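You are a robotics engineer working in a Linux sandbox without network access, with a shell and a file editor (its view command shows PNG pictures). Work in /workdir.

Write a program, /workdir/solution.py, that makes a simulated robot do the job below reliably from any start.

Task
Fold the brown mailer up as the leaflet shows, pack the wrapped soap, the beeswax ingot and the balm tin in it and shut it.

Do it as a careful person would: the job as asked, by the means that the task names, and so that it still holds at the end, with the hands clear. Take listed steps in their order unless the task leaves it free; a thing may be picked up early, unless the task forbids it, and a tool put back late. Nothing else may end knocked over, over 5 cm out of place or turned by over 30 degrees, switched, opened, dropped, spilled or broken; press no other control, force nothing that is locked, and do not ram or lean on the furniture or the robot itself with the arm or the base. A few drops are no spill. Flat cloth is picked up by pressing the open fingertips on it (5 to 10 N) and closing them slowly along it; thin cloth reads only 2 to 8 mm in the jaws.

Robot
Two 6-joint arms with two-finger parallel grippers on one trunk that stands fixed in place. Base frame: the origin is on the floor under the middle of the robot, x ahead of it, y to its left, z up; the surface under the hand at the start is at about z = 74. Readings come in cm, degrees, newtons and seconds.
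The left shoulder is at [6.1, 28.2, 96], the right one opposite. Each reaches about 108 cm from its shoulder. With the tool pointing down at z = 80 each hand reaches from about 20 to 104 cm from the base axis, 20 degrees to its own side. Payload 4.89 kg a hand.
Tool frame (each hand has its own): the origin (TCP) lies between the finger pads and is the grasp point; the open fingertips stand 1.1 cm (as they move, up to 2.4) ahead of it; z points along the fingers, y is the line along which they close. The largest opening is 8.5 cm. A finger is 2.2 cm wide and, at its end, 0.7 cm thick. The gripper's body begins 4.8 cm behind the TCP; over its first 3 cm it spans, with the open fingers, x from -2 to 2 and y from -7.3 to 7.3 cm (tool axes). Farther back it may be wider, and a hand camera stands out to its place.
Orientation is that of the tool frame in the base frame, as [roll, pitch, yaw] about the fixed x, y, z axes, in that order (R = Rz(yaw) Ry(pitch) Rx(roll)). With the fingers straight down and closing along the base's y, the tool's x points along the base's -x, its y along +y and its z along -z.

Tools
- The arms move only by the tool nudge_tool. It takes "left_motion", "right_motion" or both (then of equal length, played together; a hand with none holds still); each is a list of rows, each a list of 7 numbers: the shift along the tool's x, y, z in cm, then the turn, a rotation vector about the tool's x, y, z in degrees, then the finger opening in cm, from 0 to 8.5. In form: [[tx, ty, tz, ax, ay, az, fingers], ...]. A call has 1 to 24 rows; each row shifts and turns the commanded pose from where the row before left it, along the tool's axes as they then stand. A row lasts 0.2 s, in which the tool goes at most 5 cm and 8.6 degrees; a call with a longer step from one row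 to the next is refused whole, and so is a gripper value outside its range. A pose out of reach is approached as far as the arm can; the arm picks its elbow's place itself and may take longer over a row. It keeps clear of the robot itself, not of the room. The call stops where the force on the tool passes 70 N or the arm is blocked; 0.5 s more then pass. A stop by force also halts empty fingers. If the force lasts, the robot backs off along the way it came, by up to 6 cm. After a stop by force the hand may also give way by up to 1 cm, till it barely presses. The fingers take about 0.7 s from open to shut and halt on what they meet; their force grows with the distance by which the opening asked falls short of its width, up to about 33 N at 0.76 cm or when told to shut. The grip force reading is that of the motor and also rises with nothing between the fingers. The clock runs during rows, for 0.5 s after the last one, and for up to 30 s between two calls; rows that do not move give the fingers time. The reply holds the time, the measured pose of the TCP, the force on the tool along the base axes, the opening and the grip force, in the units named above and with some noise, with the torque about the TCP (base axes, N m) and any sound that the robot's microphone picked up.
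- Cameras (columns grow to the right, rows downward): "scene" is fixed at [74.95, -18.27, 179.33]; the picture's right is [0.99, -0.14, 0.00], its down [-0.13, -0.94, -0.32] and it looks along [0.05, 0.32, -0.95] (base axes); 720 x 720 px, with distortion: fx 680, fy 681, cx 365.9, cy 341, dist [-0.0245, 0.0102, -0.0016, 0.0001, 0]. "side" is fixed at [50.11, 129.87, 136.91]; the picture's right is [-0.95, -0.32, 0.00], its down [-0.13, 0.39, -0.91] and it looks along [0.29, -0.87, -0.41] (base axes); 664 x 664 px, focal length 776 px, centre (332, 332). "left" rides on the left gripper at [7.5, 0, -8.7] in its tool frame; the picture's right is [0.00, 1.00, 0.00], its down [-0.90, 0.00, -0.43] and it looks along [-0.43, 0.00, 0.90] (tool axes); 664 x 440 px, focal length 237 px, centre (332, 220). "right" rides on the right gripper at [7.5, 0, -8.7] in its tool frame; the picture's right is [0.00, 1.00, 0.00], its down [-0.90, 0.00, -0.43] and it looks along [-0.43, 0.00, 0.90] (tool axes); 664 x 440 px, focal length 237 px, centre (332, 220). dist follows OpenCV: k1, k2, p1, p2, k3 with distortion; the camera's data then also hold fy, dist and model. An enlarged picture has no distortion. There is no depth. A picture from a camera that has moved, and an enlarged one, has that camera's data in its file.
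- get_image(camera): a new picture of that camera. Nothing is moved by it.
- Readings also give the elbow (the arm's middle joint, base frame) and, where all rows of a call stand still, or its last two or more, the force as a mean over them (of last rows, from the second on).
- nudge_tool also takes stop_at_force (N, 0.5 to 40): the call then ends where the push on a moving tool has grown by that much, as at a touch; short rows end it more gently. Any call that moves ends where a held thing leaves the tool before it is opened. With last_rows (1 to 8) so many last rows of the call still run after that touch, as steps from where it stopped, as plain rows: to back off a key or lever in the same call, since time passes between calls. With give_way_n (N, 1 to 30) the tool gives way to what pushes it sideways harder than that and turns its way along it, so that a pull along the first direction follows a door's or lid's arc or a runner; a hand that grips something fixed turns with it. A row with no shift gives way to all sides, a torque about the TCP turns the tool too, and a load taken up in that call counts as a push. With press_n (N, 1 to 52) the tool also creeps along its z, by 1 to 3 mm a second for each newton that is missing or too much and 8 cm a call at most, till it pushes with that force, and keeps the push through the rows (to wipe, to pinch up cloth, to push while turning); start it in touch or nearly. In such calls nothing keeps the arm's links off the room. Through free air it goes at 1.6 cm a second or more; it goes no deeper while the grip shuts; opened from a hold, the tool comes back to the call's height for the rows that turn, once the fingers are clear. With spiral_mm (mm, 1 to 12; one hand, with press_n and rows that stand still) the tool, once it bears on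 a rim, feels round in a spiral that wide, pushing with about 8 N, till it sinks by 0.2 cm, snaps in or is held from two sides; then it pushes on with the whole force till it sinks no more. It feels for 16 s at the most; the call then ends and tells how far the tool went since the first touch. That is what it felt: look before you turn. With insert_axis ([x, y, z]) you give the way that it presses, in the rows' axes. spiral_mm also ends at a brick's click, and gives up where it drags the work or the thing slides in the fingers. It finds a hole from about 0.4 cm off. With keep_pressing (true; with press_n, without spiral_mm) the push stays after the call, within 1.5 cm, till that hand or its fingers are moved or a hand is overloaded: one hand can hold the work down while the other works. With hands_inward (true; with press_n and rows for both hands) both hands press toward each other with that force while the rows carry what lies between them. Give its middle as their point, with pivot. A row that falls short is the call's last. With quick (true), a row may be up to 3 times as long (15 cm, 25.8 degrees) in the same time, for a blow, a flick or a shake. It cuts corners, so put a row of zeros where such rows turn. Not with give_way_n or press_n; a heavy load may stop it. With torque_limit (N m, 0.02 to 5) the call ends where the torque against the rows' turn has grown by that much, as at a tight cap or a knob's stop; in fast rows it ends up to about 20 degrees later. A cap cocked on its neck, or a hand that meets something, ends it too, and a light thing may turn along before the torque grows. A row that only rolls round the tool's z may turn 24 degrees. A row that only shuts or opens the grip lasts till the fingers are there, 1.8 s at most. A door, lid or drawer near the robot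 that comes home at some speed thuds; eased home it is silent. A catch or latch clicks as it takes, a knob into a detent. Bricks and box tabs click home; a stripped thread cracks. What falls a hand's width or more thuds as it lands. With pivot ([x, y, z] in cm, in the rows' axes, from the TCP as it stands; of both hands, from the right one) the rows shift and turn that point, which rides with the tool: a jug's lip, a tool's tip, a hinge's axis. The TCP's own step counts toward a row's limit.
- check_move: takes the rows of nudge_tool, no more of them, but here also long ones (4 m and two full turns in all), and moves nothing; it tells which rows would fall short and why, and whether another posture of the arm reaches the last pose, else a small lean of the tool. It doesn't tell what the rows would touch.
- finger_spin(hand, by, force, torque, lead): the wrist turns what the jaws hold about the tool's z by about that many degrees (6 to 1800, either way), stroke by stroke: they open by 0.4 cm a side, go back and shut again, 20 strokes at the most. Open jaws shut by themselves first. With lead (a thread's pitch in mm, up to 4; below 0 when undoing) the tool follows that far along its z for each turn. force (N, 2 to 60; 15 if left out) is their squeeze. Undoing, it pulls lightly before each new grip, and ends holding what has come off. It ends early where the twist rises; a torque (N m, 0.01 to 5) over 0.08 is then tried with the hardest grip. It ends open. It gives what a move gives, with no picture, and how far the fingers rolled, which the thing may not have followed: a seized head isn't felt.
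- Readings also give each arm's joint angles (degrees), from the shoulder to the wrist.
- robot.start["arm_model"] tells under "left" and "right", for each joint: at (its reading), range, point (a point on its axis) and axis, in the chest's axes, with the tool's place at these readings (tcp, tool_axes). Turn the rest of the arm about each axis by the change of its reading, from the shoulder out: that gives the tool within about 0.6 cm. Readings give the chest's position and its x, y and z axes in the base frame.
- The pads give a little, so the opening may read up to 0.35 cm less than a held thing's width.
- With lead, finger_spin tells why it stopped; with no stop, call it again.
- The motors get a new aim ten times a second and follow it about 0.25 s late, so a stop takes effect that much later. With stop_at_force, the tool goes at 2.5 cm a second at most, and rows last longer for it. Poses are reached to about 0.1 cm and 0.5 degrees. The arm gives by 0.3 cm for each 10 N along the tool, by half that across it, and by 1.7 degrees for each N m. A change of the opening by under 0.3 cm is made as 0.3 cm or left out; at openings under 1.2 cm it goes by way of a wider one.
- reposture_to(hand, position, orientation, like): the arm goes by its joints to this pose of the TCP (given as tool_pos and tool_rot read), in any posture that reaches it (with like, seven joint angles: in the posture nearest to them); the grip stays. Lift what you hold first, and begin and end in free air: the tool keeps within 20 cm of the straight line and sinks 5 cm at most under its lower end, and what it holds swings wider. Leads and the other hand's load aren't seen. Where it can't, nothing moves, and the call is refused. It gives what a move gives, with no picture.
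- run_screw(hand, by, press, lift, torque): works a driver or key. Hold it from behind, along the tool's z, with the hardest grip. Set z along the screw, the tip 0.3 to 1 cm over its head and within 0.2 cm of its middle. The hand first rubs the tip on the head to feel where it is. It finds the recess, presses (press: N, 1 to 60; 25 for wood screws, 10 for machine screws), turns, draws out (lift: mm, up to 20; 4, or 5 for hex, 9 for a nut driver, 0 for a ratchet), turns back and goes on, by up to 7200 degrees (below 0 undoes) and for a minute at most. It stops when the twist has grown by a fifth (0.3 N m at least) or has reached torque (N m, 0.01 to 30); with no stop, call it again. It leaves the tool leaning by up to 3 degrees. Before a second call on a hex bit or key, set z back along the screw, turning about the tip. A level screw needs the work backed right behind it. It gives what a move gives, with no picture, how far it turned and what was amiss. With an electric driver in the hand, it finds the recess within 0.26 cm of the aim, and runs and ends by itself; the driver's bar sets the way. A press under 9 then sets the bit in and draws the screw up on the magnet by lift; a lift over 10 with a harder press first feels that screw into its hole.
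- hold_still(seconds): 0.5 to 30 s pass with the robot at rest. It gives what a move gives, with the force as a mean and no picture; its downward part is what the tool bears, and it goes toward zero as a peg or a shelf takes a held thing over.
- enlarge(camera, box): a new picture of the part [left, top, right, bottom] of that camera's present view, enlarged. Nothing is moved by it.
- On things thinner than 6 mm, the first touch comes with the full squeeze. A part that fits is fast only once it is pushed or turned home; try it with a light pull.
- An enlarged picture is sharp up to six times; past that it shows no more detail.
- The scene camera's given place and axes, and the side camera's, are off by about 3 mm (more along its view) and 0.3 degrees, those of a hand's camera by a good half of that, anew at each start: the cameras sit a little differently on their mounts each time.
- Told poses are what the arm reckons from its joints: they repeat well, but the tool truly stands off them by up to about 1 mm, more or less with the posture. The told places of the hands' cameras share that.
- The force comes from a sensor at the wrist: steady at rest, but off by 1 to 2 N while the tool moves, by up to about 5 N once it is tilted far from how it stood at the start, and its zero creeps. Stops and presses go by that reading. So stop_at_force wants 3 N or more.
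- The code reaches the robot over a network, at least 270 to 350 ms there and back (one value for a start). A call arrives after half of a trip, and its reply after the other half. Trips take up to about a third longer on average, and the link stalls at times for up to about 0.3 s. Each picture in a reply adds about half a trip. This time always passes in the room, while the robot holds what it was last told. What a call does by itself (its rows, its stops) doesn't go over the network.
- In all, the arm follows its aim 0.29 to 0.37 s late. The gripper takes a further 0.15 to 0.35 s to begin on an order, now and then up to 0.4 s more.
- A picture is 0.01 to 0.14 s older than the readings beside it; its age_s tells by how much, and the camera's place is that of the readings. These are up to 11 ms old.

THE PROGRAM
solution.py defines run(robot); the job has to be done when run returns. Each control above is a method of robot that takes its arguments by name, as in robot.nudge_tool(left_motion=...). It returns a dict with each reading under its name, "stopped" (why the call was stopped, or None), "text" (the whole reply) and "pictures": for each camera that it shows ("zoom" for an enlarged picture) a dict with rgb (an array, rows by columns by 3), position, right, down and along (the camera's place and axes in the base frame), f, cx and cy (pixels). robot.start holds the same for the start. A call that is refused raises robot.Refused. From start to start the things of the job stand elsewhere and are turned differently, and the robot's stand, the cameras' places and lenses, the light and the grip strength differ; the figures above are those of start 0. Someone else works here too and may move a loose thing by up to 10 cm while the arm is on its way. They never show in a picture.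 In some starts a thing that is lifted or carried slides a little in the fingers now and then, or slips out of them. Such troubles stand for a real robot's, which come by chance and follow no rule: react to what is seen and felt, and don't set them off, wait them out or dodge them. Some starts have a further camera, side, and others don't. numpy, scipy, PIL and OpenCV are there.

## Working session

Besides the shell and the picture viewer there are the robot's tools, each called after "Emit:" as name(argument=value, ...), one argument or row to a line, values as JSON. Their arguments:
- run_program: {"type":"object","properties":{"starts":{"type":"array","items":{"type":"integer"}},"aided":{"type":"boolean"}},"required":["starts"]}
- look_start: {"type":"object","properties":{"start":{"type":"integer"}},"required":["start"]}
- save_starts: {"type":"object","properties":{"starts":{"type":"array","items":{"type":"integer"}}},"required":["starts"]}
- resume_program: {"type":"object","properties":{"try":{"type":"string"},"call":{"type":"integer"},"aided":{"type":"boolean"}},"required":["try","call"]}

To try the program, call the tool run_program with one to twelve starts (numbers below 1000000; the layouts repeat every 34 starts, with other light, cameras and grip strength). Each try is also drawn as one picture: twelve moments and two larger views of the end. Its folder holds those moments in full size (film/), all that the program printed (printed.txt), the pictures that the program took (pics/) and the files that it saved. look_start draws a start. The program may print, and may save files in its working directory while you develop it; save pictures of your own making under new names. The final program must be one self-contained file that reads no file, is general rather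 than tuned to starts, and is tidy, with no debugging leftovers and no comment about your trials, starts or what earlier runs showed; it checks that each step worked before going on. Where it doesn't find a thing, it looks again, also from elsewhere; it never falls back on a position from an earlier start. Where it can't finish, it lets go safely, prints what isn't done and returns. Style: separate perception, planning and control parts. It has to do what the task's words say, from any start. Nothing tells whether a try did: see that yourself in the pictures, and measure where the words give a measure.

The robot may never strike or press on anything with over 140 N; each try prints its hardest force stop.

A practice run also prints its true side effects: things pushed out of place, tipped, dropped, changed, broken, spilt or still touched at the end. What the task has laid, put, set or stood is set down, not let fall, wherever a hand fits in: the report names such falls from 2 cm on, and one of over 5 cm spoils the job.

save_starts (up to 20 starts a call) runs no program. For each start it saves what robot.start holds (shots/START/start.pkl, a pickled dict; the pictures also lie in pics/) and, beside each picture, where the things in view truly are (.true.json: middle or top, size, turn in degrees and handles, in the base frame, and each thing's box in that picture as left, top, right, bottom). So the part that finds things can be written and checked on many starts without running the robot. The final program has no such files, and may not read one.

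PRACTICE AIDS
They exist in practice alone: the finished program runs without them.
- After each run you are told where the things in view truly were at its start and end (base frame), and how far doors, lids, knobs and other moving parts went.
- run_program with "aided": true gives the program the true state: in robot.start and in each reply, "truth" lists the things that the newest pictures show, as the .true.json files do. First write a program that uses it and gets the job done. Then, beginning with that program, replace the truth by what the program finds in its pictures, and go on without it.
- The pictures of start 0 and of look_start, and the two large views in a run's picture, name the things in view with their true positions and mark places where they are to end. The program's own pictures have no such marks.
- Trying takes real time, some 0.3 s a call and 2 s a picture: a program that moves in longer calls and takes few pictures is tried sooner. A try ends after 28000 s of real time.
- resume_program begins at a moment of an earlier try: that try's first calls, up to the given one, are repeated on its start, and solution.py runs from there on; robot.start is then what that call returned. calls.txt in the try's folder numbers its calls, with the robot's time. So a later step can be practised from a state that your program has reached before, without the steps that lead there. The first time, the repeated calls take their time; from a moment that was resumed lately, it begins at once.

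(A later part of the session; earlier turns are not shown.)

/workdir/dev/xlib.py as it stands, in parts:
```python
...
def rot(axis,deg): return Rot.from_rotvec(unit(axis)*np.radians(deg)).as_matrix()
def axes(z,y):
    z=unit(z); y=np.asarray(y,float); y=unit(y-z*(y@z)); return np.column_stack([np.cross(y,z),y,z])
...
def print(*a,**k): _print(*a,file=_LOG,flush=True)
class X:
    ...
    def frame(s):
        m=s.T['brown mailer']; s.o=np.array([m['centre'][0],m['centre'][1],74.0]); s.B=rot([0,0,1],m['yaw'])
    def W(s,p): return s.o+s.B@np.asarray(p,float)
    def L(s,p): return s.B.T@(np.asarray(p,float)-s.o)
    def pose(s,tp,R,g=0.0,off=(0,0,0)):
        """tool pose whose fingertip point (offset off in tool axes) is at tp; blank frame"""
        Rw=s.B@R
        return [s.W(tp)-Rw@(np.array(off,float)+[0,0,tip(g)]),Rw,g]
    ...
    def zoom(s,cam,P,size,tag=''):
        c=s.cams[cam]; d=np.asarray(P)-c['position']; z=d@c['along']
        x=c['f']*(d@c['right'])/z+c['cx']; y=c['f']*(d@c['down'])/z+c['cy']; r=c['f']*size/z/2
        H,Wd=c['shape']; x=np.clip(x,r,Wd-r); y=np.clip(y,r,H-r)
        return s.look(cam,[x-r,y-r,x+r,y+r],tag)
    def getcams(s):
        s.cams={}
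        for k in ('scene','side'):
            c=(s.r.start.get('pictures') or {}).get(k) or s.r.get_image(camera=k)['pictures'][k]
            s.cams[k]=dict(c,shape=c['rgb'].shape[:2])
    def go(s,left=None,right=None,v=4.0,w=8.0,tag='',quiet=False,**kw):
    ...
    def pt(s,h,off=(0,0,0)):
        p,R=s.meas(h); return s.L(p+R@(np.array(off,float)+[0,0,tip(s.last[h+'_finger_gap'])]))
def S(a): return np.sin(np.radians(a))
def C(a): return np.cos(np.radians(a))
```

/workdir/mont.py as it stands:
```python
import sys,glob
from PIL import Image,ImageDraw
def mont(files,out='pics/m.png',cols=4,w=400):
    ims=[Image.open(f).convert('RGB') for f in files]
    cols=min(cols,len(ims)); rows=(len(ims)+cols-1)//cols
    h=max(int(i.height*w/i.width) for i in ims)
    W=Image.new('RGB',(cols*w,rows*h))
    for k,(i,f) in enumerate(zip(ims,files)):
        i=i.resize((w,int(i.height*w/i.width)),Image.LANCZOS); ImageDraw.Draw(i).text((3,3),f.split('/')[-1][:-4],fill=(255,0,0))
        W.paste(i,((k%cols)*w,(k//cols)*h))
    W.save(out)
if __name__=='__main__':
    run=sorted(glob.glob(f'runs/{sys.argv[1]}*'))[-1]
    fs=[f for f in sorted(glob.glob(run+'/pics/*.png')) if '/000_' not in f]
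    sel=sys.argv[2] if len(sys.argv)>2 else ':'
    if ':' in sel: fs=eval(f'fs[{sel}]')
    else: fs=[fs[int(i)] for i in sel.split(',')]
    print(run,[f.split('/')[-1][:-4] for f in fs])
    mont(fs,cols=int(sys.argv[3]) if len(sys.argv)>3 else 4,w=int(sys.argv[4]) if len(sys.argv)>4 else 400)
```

View /workdir/pics/lay.png

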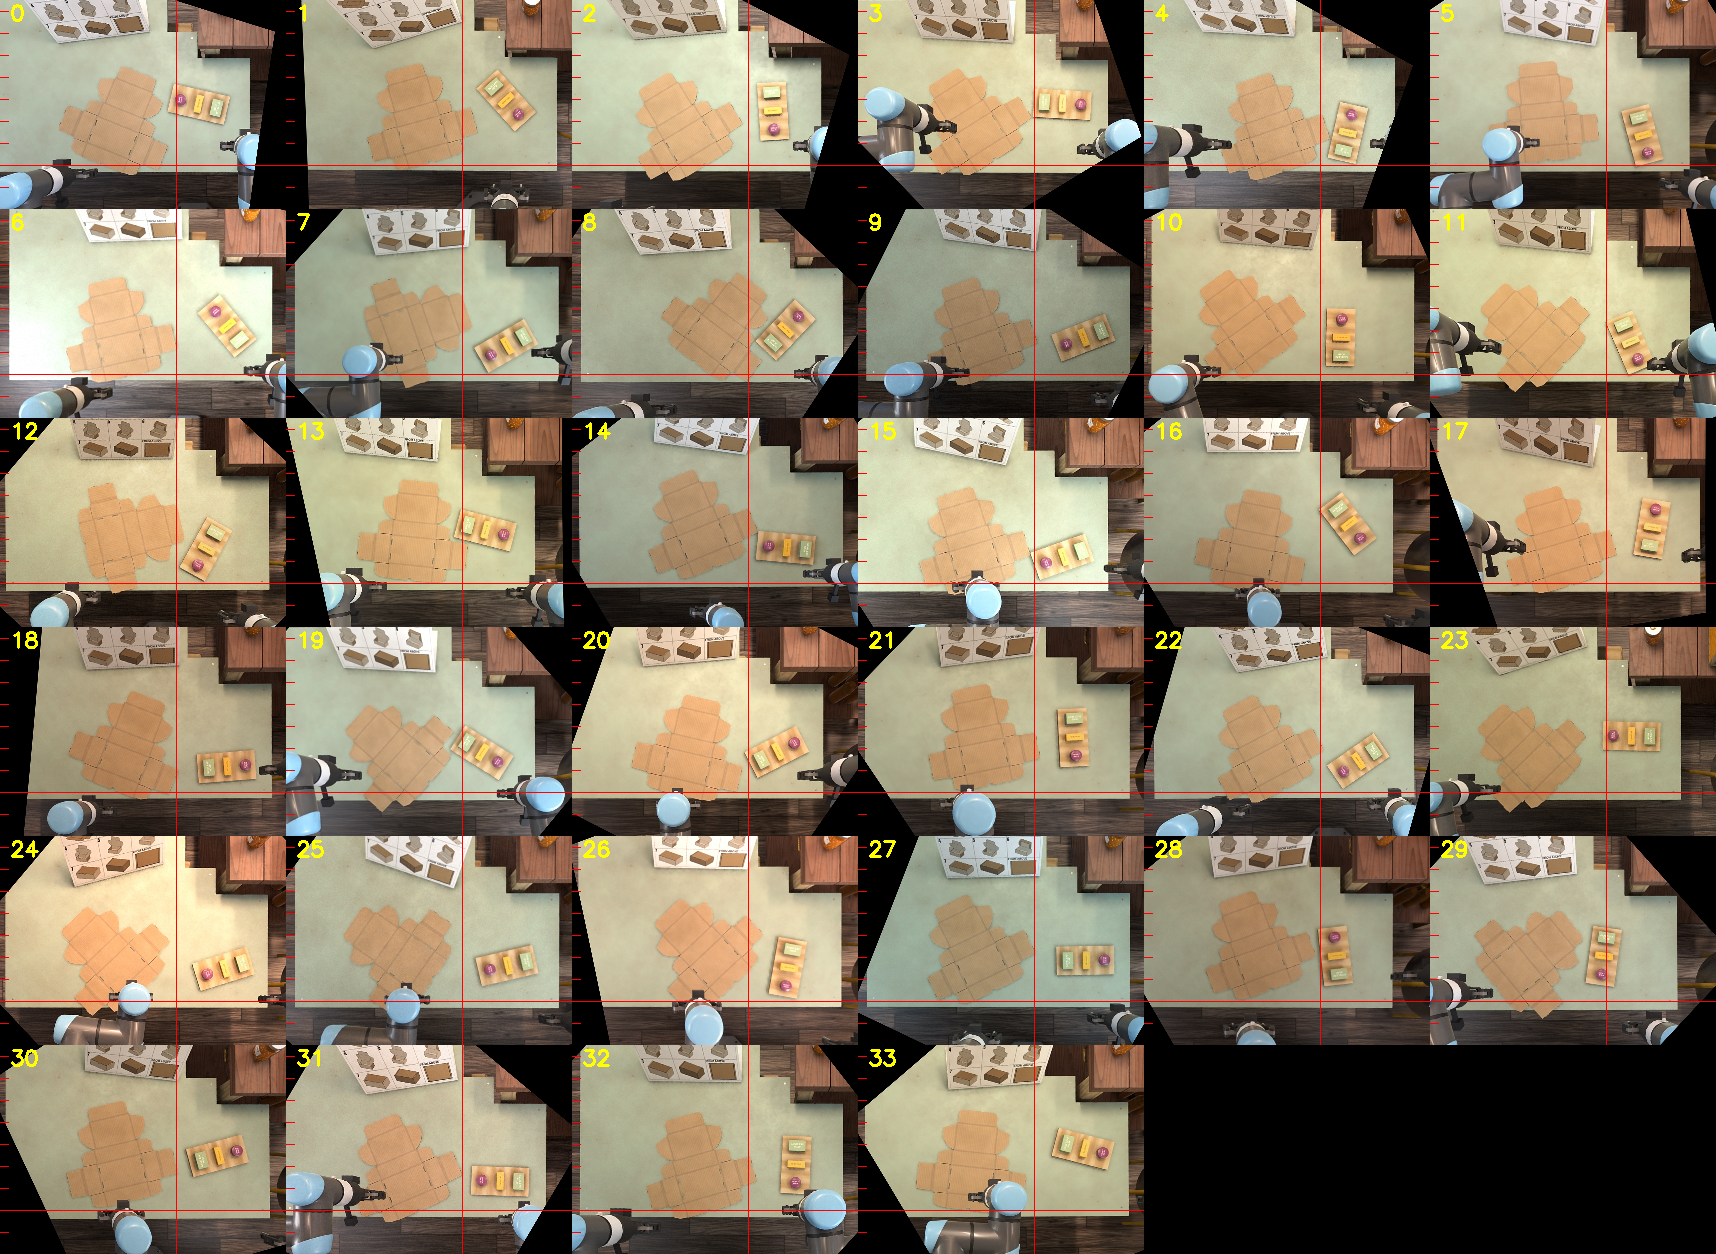

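```bash
cd /workdir/dev; python3 - <<'EOF'
s=open('xlib.py').read()
s=s.replace("""        m=s.T['brown mailer']; s.o=np.array([m['centre'][0],m['centre'][1],74.0]); s.B=rot([0,0,1],m['yaw'])
""","""        m=s.T['brown mailer']; ref={'':(0,0),' front wall':(0,-6.4),' back wall':(0,6.4),' left outer wall':(-10.32,0),' right outer wall':(10.32,0)}
        A=[];Q=[]
        for k,v in ref.items():
            t=s.fresh.get('brown mailer'+k)
            if t: A.append(v); Q.append((t.get('pivot') or t['centre'])[:2])
        yaw=m['yaw']; o=np.array(m['centre'][:2])
        if len(A)>=3:
            A=np.array(A)@[1,1j]; Q=np.array(Q)@[1,1j]; r=((Q-Q.mean())*np.conj(A-A.mean())).sum(); y2=np.degrees(np.angle(r))
            yaw=yaw+np.clip((y2-yaw+180)%360-180,-0.5,0.5); c=Q.mean()-np.exp(1j*np.radians(yaw))*A.mean(); o=np.array([c.real,c.imag])
        s.o=np.array([o[0],o[1],74.0]); s.B=rot([0,0,1],yaw); s.yaw=yaw; print('frame',s.o,round(yaw,2))
    def setframe(s,x,y,yaw):
        s.o=np.array([x,y,74.0]); s.B=rot([0,0,1],yaw); s.yaw=yaw
    def press(s,h,P,n,z=1.5):
        s.go(**{h:[P(z)]},quiet=True); s.go(**{h:[P(-0.5)]},v=0.25,stop_at_force=5,tag='touch')
        s.go(**{h:[s.cmd[h]]*3},press_n=n,keep_pressing=True,tag='press')
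""")
open('xlib.py','w').write(s)
EOF
cat > e5.py <<'EOF'
def run(robot):
    x=X(robot); x.getcams(); x.frame()
    D=axes([0,0,-1],[-1,0,0]); up=np.array([0,0,1.])
    x.go(left=[x.pose([0,4,12],D,8.5)],right=[[np.array([48,-5,95.]),axes([0,0,-1],[0,1,0]),0]],tag='up')
    x.press('left',lambda z:x.pose([0,4,z],D,8.5),8)
    z=x.pt('left')[2]
    x.setframe(59.5,28,-90)
    x.go(left=[x.pose([0,4,z],D,8.5)],v=1.0,w=2,press_n=8,tag='drag')
    x.go(left=[x.pose([0,4,4],D,8.5)],tag='off')
    x.look(); x.frame()
    RL=rot([0,1,0],-35)@axes([0,0,-1],[-1,0,0])
    RL=rot([0,1,0],-30)@axes([0,0,-1],[0,1,0])
    x.go(left=[x.pose([-5,2,6],RL,4)],tag='turn')
    x.press('left',lambda z:x.pose([-5,2,z],RL,4),25)
    phi=45; RR=axes([0,C(phi),-S(phi)],[-1,0,0]); off=(-1.1,0,0); Lp=6.7
    def arc(th,r=5.2):
        e=np.array([0,-C(th),S(th)]); nrm=np.array([0,-S(th),-C(th)]); H=np.array([4,-6.4,0.15])+0.15*nrm
        return x.pose(H+(r*e if th>=phi else Lp*e+(Lp-r)*RR[:,2]),RR,0,off)
    look=lambda tag: x.zoom('side',x.W([0,-4,3]),35,tag)
    x.go(right=[x.pose([4,-20,10],RR,0),x.pose([4,-17,-2],RR,0),arc(-8)],tag='under')
    look('under')
    a=0
    for top in (15,30,60,90,110,130):
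        x.go(right=[arc(t) for t in np.linspace(a-8,top,2+int((top-a)/8))]+[arc(top)]*4,tag=f'to {top}')
        look(f'held {top}')
        x.go(right=[arc(t) for t in np.linspace(top,max(top-50,-8),6)]+[arc(max(top-50,-8))]*3,tag='release')
        look('free')
        a=x.T['brown mailer front wall']['now']
    r=robot.hold_still(seconds=20); x.n+=1
    look('20 s later')
EOF
cat xlib.py e5.py > ../solution.py
cat > /workdir/lg <<'EOF'
#!/bin/bash
for r in /workdir/runs/$1*; do echo $r; find $r -name log.txt | xargs tail -n ${2:-+1} | sed 's/ rt=[0-9.]*//; s/brown mailer //g; s/  */ /g' | cut -c1-${3:-220}; done
EOF
chmod +x /workdir/lg
```

```text
(no output)
```

Emit:
run_program(
  starts=[33],
  aided=true,
)

```text
start 33: the program ran to its end; ended at 69 s after 39 calls; force stops 0; side effects: none; picture: runs/008_start33/film.png
truly, at the start (base frame, cm): brown mailer middle [73.3, 28.8, 74.1], turned -97.0 degrees; wrapped soap middle [89.6, -13.8, 75.8], turned -15.0 degrees; brown mailer inside top [73.7, 28.8, 74.3], turned -97.0 degrees; beeswax ingot middle [87.5, -21.7, 75.7], turned -15.0 degrees; balm tin middle [85.5, -29.7, 75.7], turned -15.0 degrees; brown mailer front wall middle [63.6, 30.0, 74.1], turned to 0.0 degrees (shut 90.0, open 0.0); brown mailer right front ear middle [62.2, 17.2, 74.1], turned to -0.0 degrees (shut 90.0, open 0.0); brown mailer right outer wall middle [71.7, 15.2, 74.1], turned to 0.0 degrees (shut 90.0, open 0.0); brown mailer right wall top middle [71.3, 11.5, 74.1], turned to 0.0 degrees (shut 90.0, open 0.0); brown mailer back wall middle [83.0, 27.7, 74.1], turned to -0.0 degrees (shut 90.0, open 0.0); brown mailer right inner wall middle [70.8, 7.8, 74.1], turned to 0.0 degrees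 (shut 90.0, open 0.0); brown mailer left front ear middle [65.2, 42.8, 74.1], turned to -0.0 degrees (shut 90.0, open 0.0); brown mailer right back ear middle [81.4, 14.9, 74.1], turned to 0.0 degrees (shut 90.0, open 0.0); brown mailer left outer wall middle [74.9, 42.5, 74.1], turned to 0.0 degrees (shut 90.0, open 0.0); brown mailer left wall top middle [75.3, 46.2, 74.1], turned to 0.0 degrees (shut 90.0, open 0.0); brown mailer left back ear middle [84.4, 40.5, 74.1], turned to 0.0 degrees (shut 90.0, open 0.0)
truly, at the end (base frame, cm): brown mailer middle [63.9, 28.6, 74.1], turned -93.0 degrees; wrapped soap middle [89.6, -13.8, 75.8], turned -15.0 degrees; brown mailer inside top [64.3, 28.5, 74.3], turned -93.0 degrees; beeswax ingot middle [87.5, -21.7, 75.7], turned -15.0 degrees; balm tin middle [85.5, -29.7, 75.7], turned -15.0 degrees; brown mailer front wall middle [54.2, 29.1, 74.2], turned to 0.1 degrees (shut 90.0, open 0.0); brown mailer left outer wall middle [64.7, 42.3, 74.2], turned to 0.0 degrees (shut 90.0, open 0.0); brown mailer right front ear middle [53.6, 16.2, 74.2], turned to 0.0 degrees (shut 90.0, open 0.0); brown mailer back wall middle [73.7, 28.0, 74.2], turned to 0.0 degrees (shut 90.0, open 0.0); brown mailer left back ear middle [74.3, 40.9, 74.2], turned to 0.0 degrees (shut 90.0, open 0.0); brown mailer left wall top middle [64.9, 46.0, 74.2], turned to -0.0 degrees (shut 90.0, open 0.0); brown mailer left front ear middle [55.0, 41.9, 74.2], turned to 0.0 degrees (shut 90.0, open 0.0); brown mailer right outer wall middle [63.2, 14.8, 74.1], turned to -0.0 degrees (shut 90.0, open 0.0); brown mailer left inner wall middle [65.1, 49.7, 74.2], turned to 0.0 degrees (shut 90.0, open 0.0); brown mailer right wall top middle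 [63.0, 11.1, 74.2], turned to 0.0 degrees (shut 90.0, open 0.0); brown mailer left lid wing middle [84.1, 39.2, 74.2], turned to 0.2 degrees (shut 90.0, open 0.0)
truly, parts that move: brown mailer front wall turns from 90 (shut) to 0 (open) degrees: 0 at the start, 0 to 0.2 on the way, 0.1 at the end; brown mailer right front ear turns from 90 (shut) to 0 (open) degrees: -0 at the start, -0 to -0 on the way, 0 at the end; brown mailer right outer wall turns from 90 (shut) to 0 (open) degrees: 0 at the start, 0 to 0 on the way, -0 at the end; brown mailer right wall top turns from 90 (shut) to 0 (open) degrees: 0 at the start, 0 to 0 on the way, 0 at the end; brown mailer back wall turns from 90 (shut) to 0 (open) degrees: -0 at the start, -0 to -0 on the way, 0 at the end; brown mailer right inner wall turns from 90 (shut) to 0 (open) degrees: 0 at the start, 0 to 0 on the way, 0 at the end; brown mailer left front ear turns from 90 (shut) to 0 (open) degrees: -0 at the start, -0 to -0 on the way, 0 at the end; brown mailer right back ear turns from 90 (shut) to 0 (open) degrees: 0 at the start, 0 to 0 on the way, 0 at the end
```

```bash
cd /workdir; ./lg 008; python3 mont.py 008 0,1,4,8,10,13 3 450
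```

```text
/workdir/runs/008_start33
frame [73.28 28.84 74. ] -96.69
[1] up t=2.4 | l tip=[ 0.05 4.02 12. ] err=[ 0.05 0.01 -0.01] 0.2d F=[0.2 0.83 0.4 ] g=8.51 | r tip=[ 36.52 -21.23 18.6 ] err=[-0.03 -0.08 0.02] 0.3d F=[-0.01 0.1 0.4 ] g=0.0 
[3] touch t=6.2 TOUCH | l tip=[-0.01 4. 0.29] err=[-0.01 -0. 0.78] 0.2d F=[-0.02 1. 1.8 ] g=8.51 
[4] press t=7.8 | l tip=[0.01 4.01 0.29] err=[ 0.01 0.01 -0.02] 0.2d F=[ 0.29 -1.58 8.5 ] g=8.57 
[5] drag t=11.5 | l tip=[-0.01 4.22 0.32] err=[-0.01 0.22 0. ] 0.4d F=[-0.7 4.2 6.8] g=8.57 
[6] off t=12.6 | l tip=[-0.05 3.74 3.61] err=[-0.05 -0.26 -0.4 ] 0.2d F=[-0.4 0.7 0.4] g=8.51 
[7] LOOK t=12.6 ([63.9, 28.6, 74.1], -93.0, 0) {}
frame [63.88 28.64 74. ] -93.07
[8] turn t=16.6 | l tip=[-5.02 1.78 5.66] err=[-0.02 -0.23 -0.34] 0.3d F=[-0.01 0.2 -0.2 ] g=4.0 
[10] touch t=19.4 TOUCH | l tip=[-5.02 1.78 0.85] err=[-0.02 -0.23 1.35] 0.4d F=[ 0.23 -0.59 0.9 ] g=4.0 
[11] press t=21.0 | l tip=[-4.93 1.92 0.76] err=[ 0.09 -0.08 -0.1 ] 0.4d F=[-8.35 -2.95 20.4 ] g=4.2 
[12] under t=23.4 stopped in row 9 (right hand): the arm was blocked; the commanded pose is now the measured one | r tip=[ 12.53 -18.23 12.34] err=[ 8.52 -5.08 15.45] 12.8d F=[-0.5 -0.03 0.8 ] g=0.0 ['right hand out of r
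[13] LOOK under t=23.4 ([63.9, 28.5, 74.1], -93.0, 0) {}
[14] to 15 t=25.1 stopped in row 3 (right hand): the arm was blocked; the commanded pose is now the measured one | r tip=[ 11.61 -17.58 10.73] err=[ 7.59 -4.57 11.15] 11.8d F=[ 0.12 -0.29 1.2 ] g=0.0 ['the right upper ar
[15] LOOK held 15 t=25.1 ([63.9, 28.5, 74.2], -93.0, 0) {}
[16] release t=26.8 stopped in row 3 (right hand): the arm was blocked; the commanded pose is now the measured one | r tip=[ 11.03 -17.09 9.74] err=[ 7.01 -3.99 12.81] 11.2d F=[ 0.25 -0.89 0.2 ] g=0.0 ['the right upper a
[17] LOOK free t=26.8 ([63.9, 28.6, 74.1], -93.0, 0) {}
[18] to 30 t=28.4 stopped in row 2 (right hand): the arm was blocked (upper arm on something outside); the commanded pose is now the measured one | r tip=[ 10.72 -16.73 9.18] err=[ 6.7 -4.39 7.94] 10.7d F=[ 0.01 -0.1 0.9
[19] LOOK held 30 t=28.4 ([63.9, 28.6, 74.1], -93.0, 0) {}
[20] release t=30.1 stopped in row 2 (right hand): the arm was blocked; the commanded pose is now the measured one | r tip=[ 10.11 -16.13 8.5 ] err=[ 6.08 -3.08 11.54] 9.9d F=[ 0.52 -0.27 0.9 ] g=0.0 ['the right upper ar
[21] LOOK free t=30.1 ([63.9, 28.6, 74.1], -93.0, 0) {}
[22] to 60 t=31.6 stopped in row 2 (right hand): the arm was blocked (upper arm on something outside); the commanded pose is now the measured one | r tip=[ 9.99 -15.84 8.22] err=[ 5.97 -5.63 4.68] 9.4d F=[ 0.64 -0.67 0.7
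[23] LOOK held 60 t=31.6 ([63.9, 28.6, 74.1], -93.0, 0) {}
[24] release t=33.3 stopped in row 2 (right hand): the arm was blocked (upper arm on something outside); the commanded pose is now the measured one | r tip=[ 9.64 -15.28 7.9 ] err=[ 5.61 -2.25 8.82] 9.1d F=[ 0.03 -0.6 0.
[25] LOOK free t=33.3 ([63.9, 28.6, 74.1], -93.0, 0) {}
[26] to 90 t=34.9 stopped in row 2 (right hand): the arm was blocked; the commanded pose is now the measured one | r tip=[ 9.32 -14.94 7.25] err=[ 5.29 -7.34 2.92] 8.5d F=[-0.06 -0.7 0.6 ] g=0.0 ['the right upper arm lea
[27] LOOK held 90 t=34.9 ([63.9, 28.6, 74.1], -93.0, 0) {}
[28] release t=36.6 stopped in row 2 (right hand): the arm was blocked; the commanded pose is now the measured one | r tip=[ 8.97 -14.08 7.05] err=[ 4.93 -2.48 4.77] 8.1d F=[-0.37 -0.62 1.2 ] g=0.0 ['the right upper arm 
[29] LOOK free t=36.6 ([63.9, 28.6, 74.1], -93.0, 0) {}
[30] to 110 t=38.2 stopped in row 2 (right hand): the arm was blocked; the commanded pose is now the measured one | r tip=[ 8.8 -13.95 6.43] err=[ 4.76 -8.16 2.34] 8.0d F=[ 0.24 -0.79 1.8 ] g=0.0 ['the right upper arm le
[31] LOOK held 110 t=38.2 ([63.9, 28.6, 74.1], -93.0, 0) {}
[32] release t=41.8 | r tip=[ 4.72 -9.24 3.44] err=[ 0.67 0.72 -0.31] 2.0d F=[-0.28 -0.42 1.2 ] g=0.0 ['the right upper arm leant on something, up to 43 N', 'hardest press of base, trunk or arm so far: 65 N', 'stops so f
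[33] LOOK free t=41.8 ([63.9, 28.6, 74.1], -93.0, 0) {}
[34] to 130 t=43.4 stopped in row 2 (right hand): the arm was blocked; the commanded pose is now the measured one | r tip=[ 4.78 -9.35 2.91] err=[ 0.74 -5.35 -0.49] 2.0d F=[-0.14 -1.11 1.2 ] g=0.0 ['the right upper arm l
[35] LOOK held 130 t=43.4 ([63.9, 28.6, 74.1], -93.0, 0) {}
[36] release t=46.8 | r tip=[ 4.87 -7.45 4.08] err=[ 0.82 0.83 -0.34] 1.9d F=[ 0.24 -0.79 0.3 ] g=0.0 ['the right upper arm leant on something, up to 63 N', 'hardest press of base, trunk or arm so far: 67 N', 'stops so f
[37] LOOK free t=46.8 ([63.9, 28.6, 74.1], -93.0, 0) {}
[39] LOOK 20 s later t=46.8 ([63.9, 28.6, 74.1], -93.0, 0) {}
runs/008_start33 ['009_scene', '017_zoom', '023_zoom', '033_zoom', '037_zoom', '044_zoom']
```

View /workdir/pics/m.png

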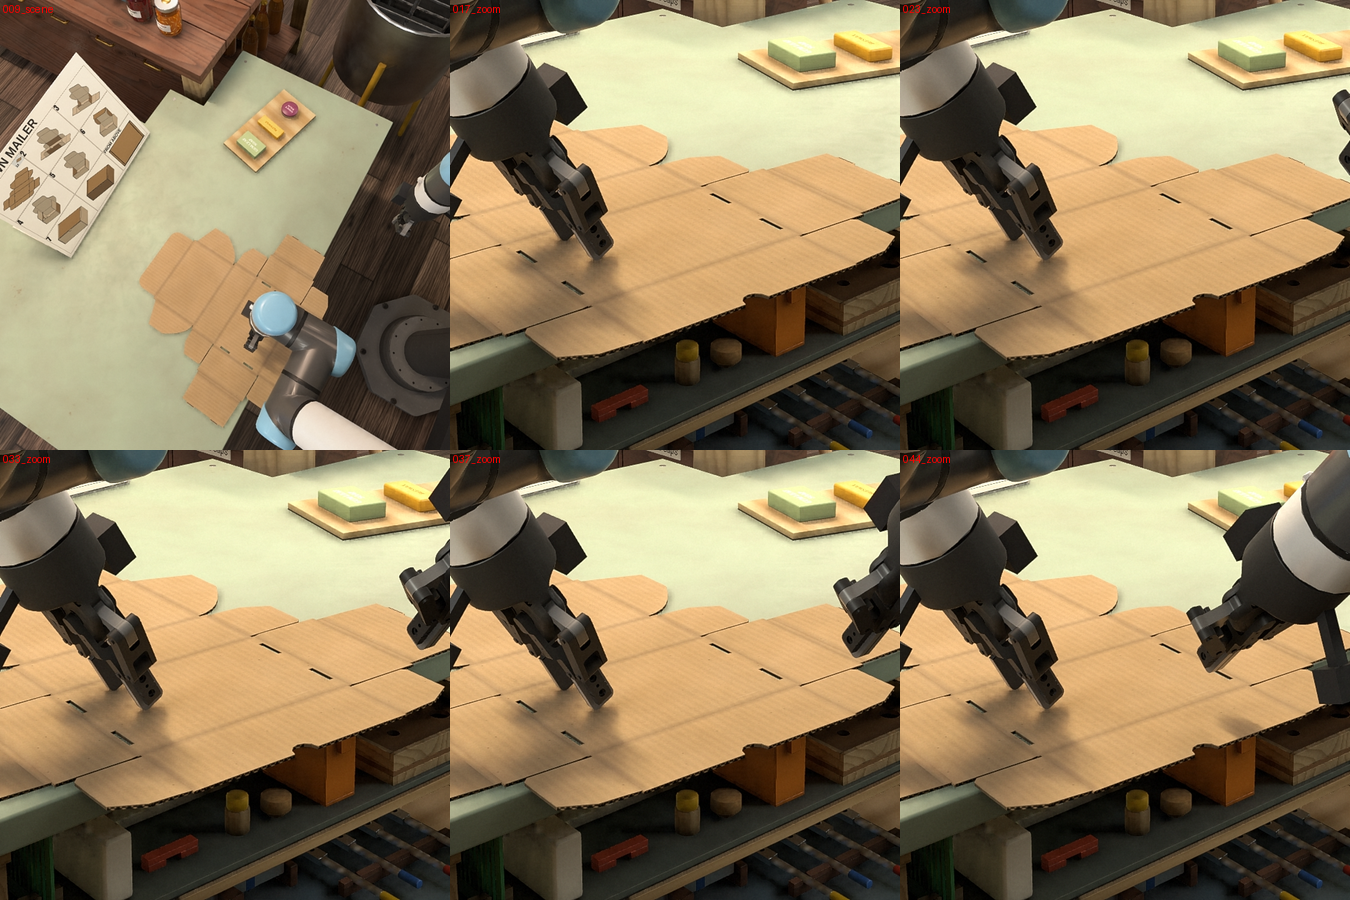

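```bash
cd /workdir; grep -E "^\[(12|14|32)\]" $(find runs/008* -name log.txt) | cut -c200-900; ls runs/008*/film; python3 -c "
from mont import *
fs=sorted(glob.glob('runs/008_start33/film/*.png'))
mont([fs[4],fs[-1],'runs/008_start33/pics/000_side.png','shots/6/pics/000_scene.png','shots/23/pics/000_scene.png','shots/14/pics/000_scene.png'],cols=3,w=560)"
```

```text
8 ] g=0.0 ['right hand out of reach, approached as far as the arm can: row 9 (row 9: the arm would meet the other arm; short by 2.4 cm and 3.0 degrees)', 'the right upper arm leant on something, up to 60 N', 'stops so far: 1']
2 ] g=0.0 ['the right upper arm leant on something, up to 55 N', 'hardest press of base, trunk or arm so far: 37 N', 'stops so far: 2']
r arm so far: 65 N', 'stops so far: 10']
00_0s.png
01_6s.png
02_12s.png
03_13s.png
04_18s.png
05_23s.png
06_29s.png
07_35s.png
08_42s.png
09_47s.png
10_68s.png
11_69s.png
```

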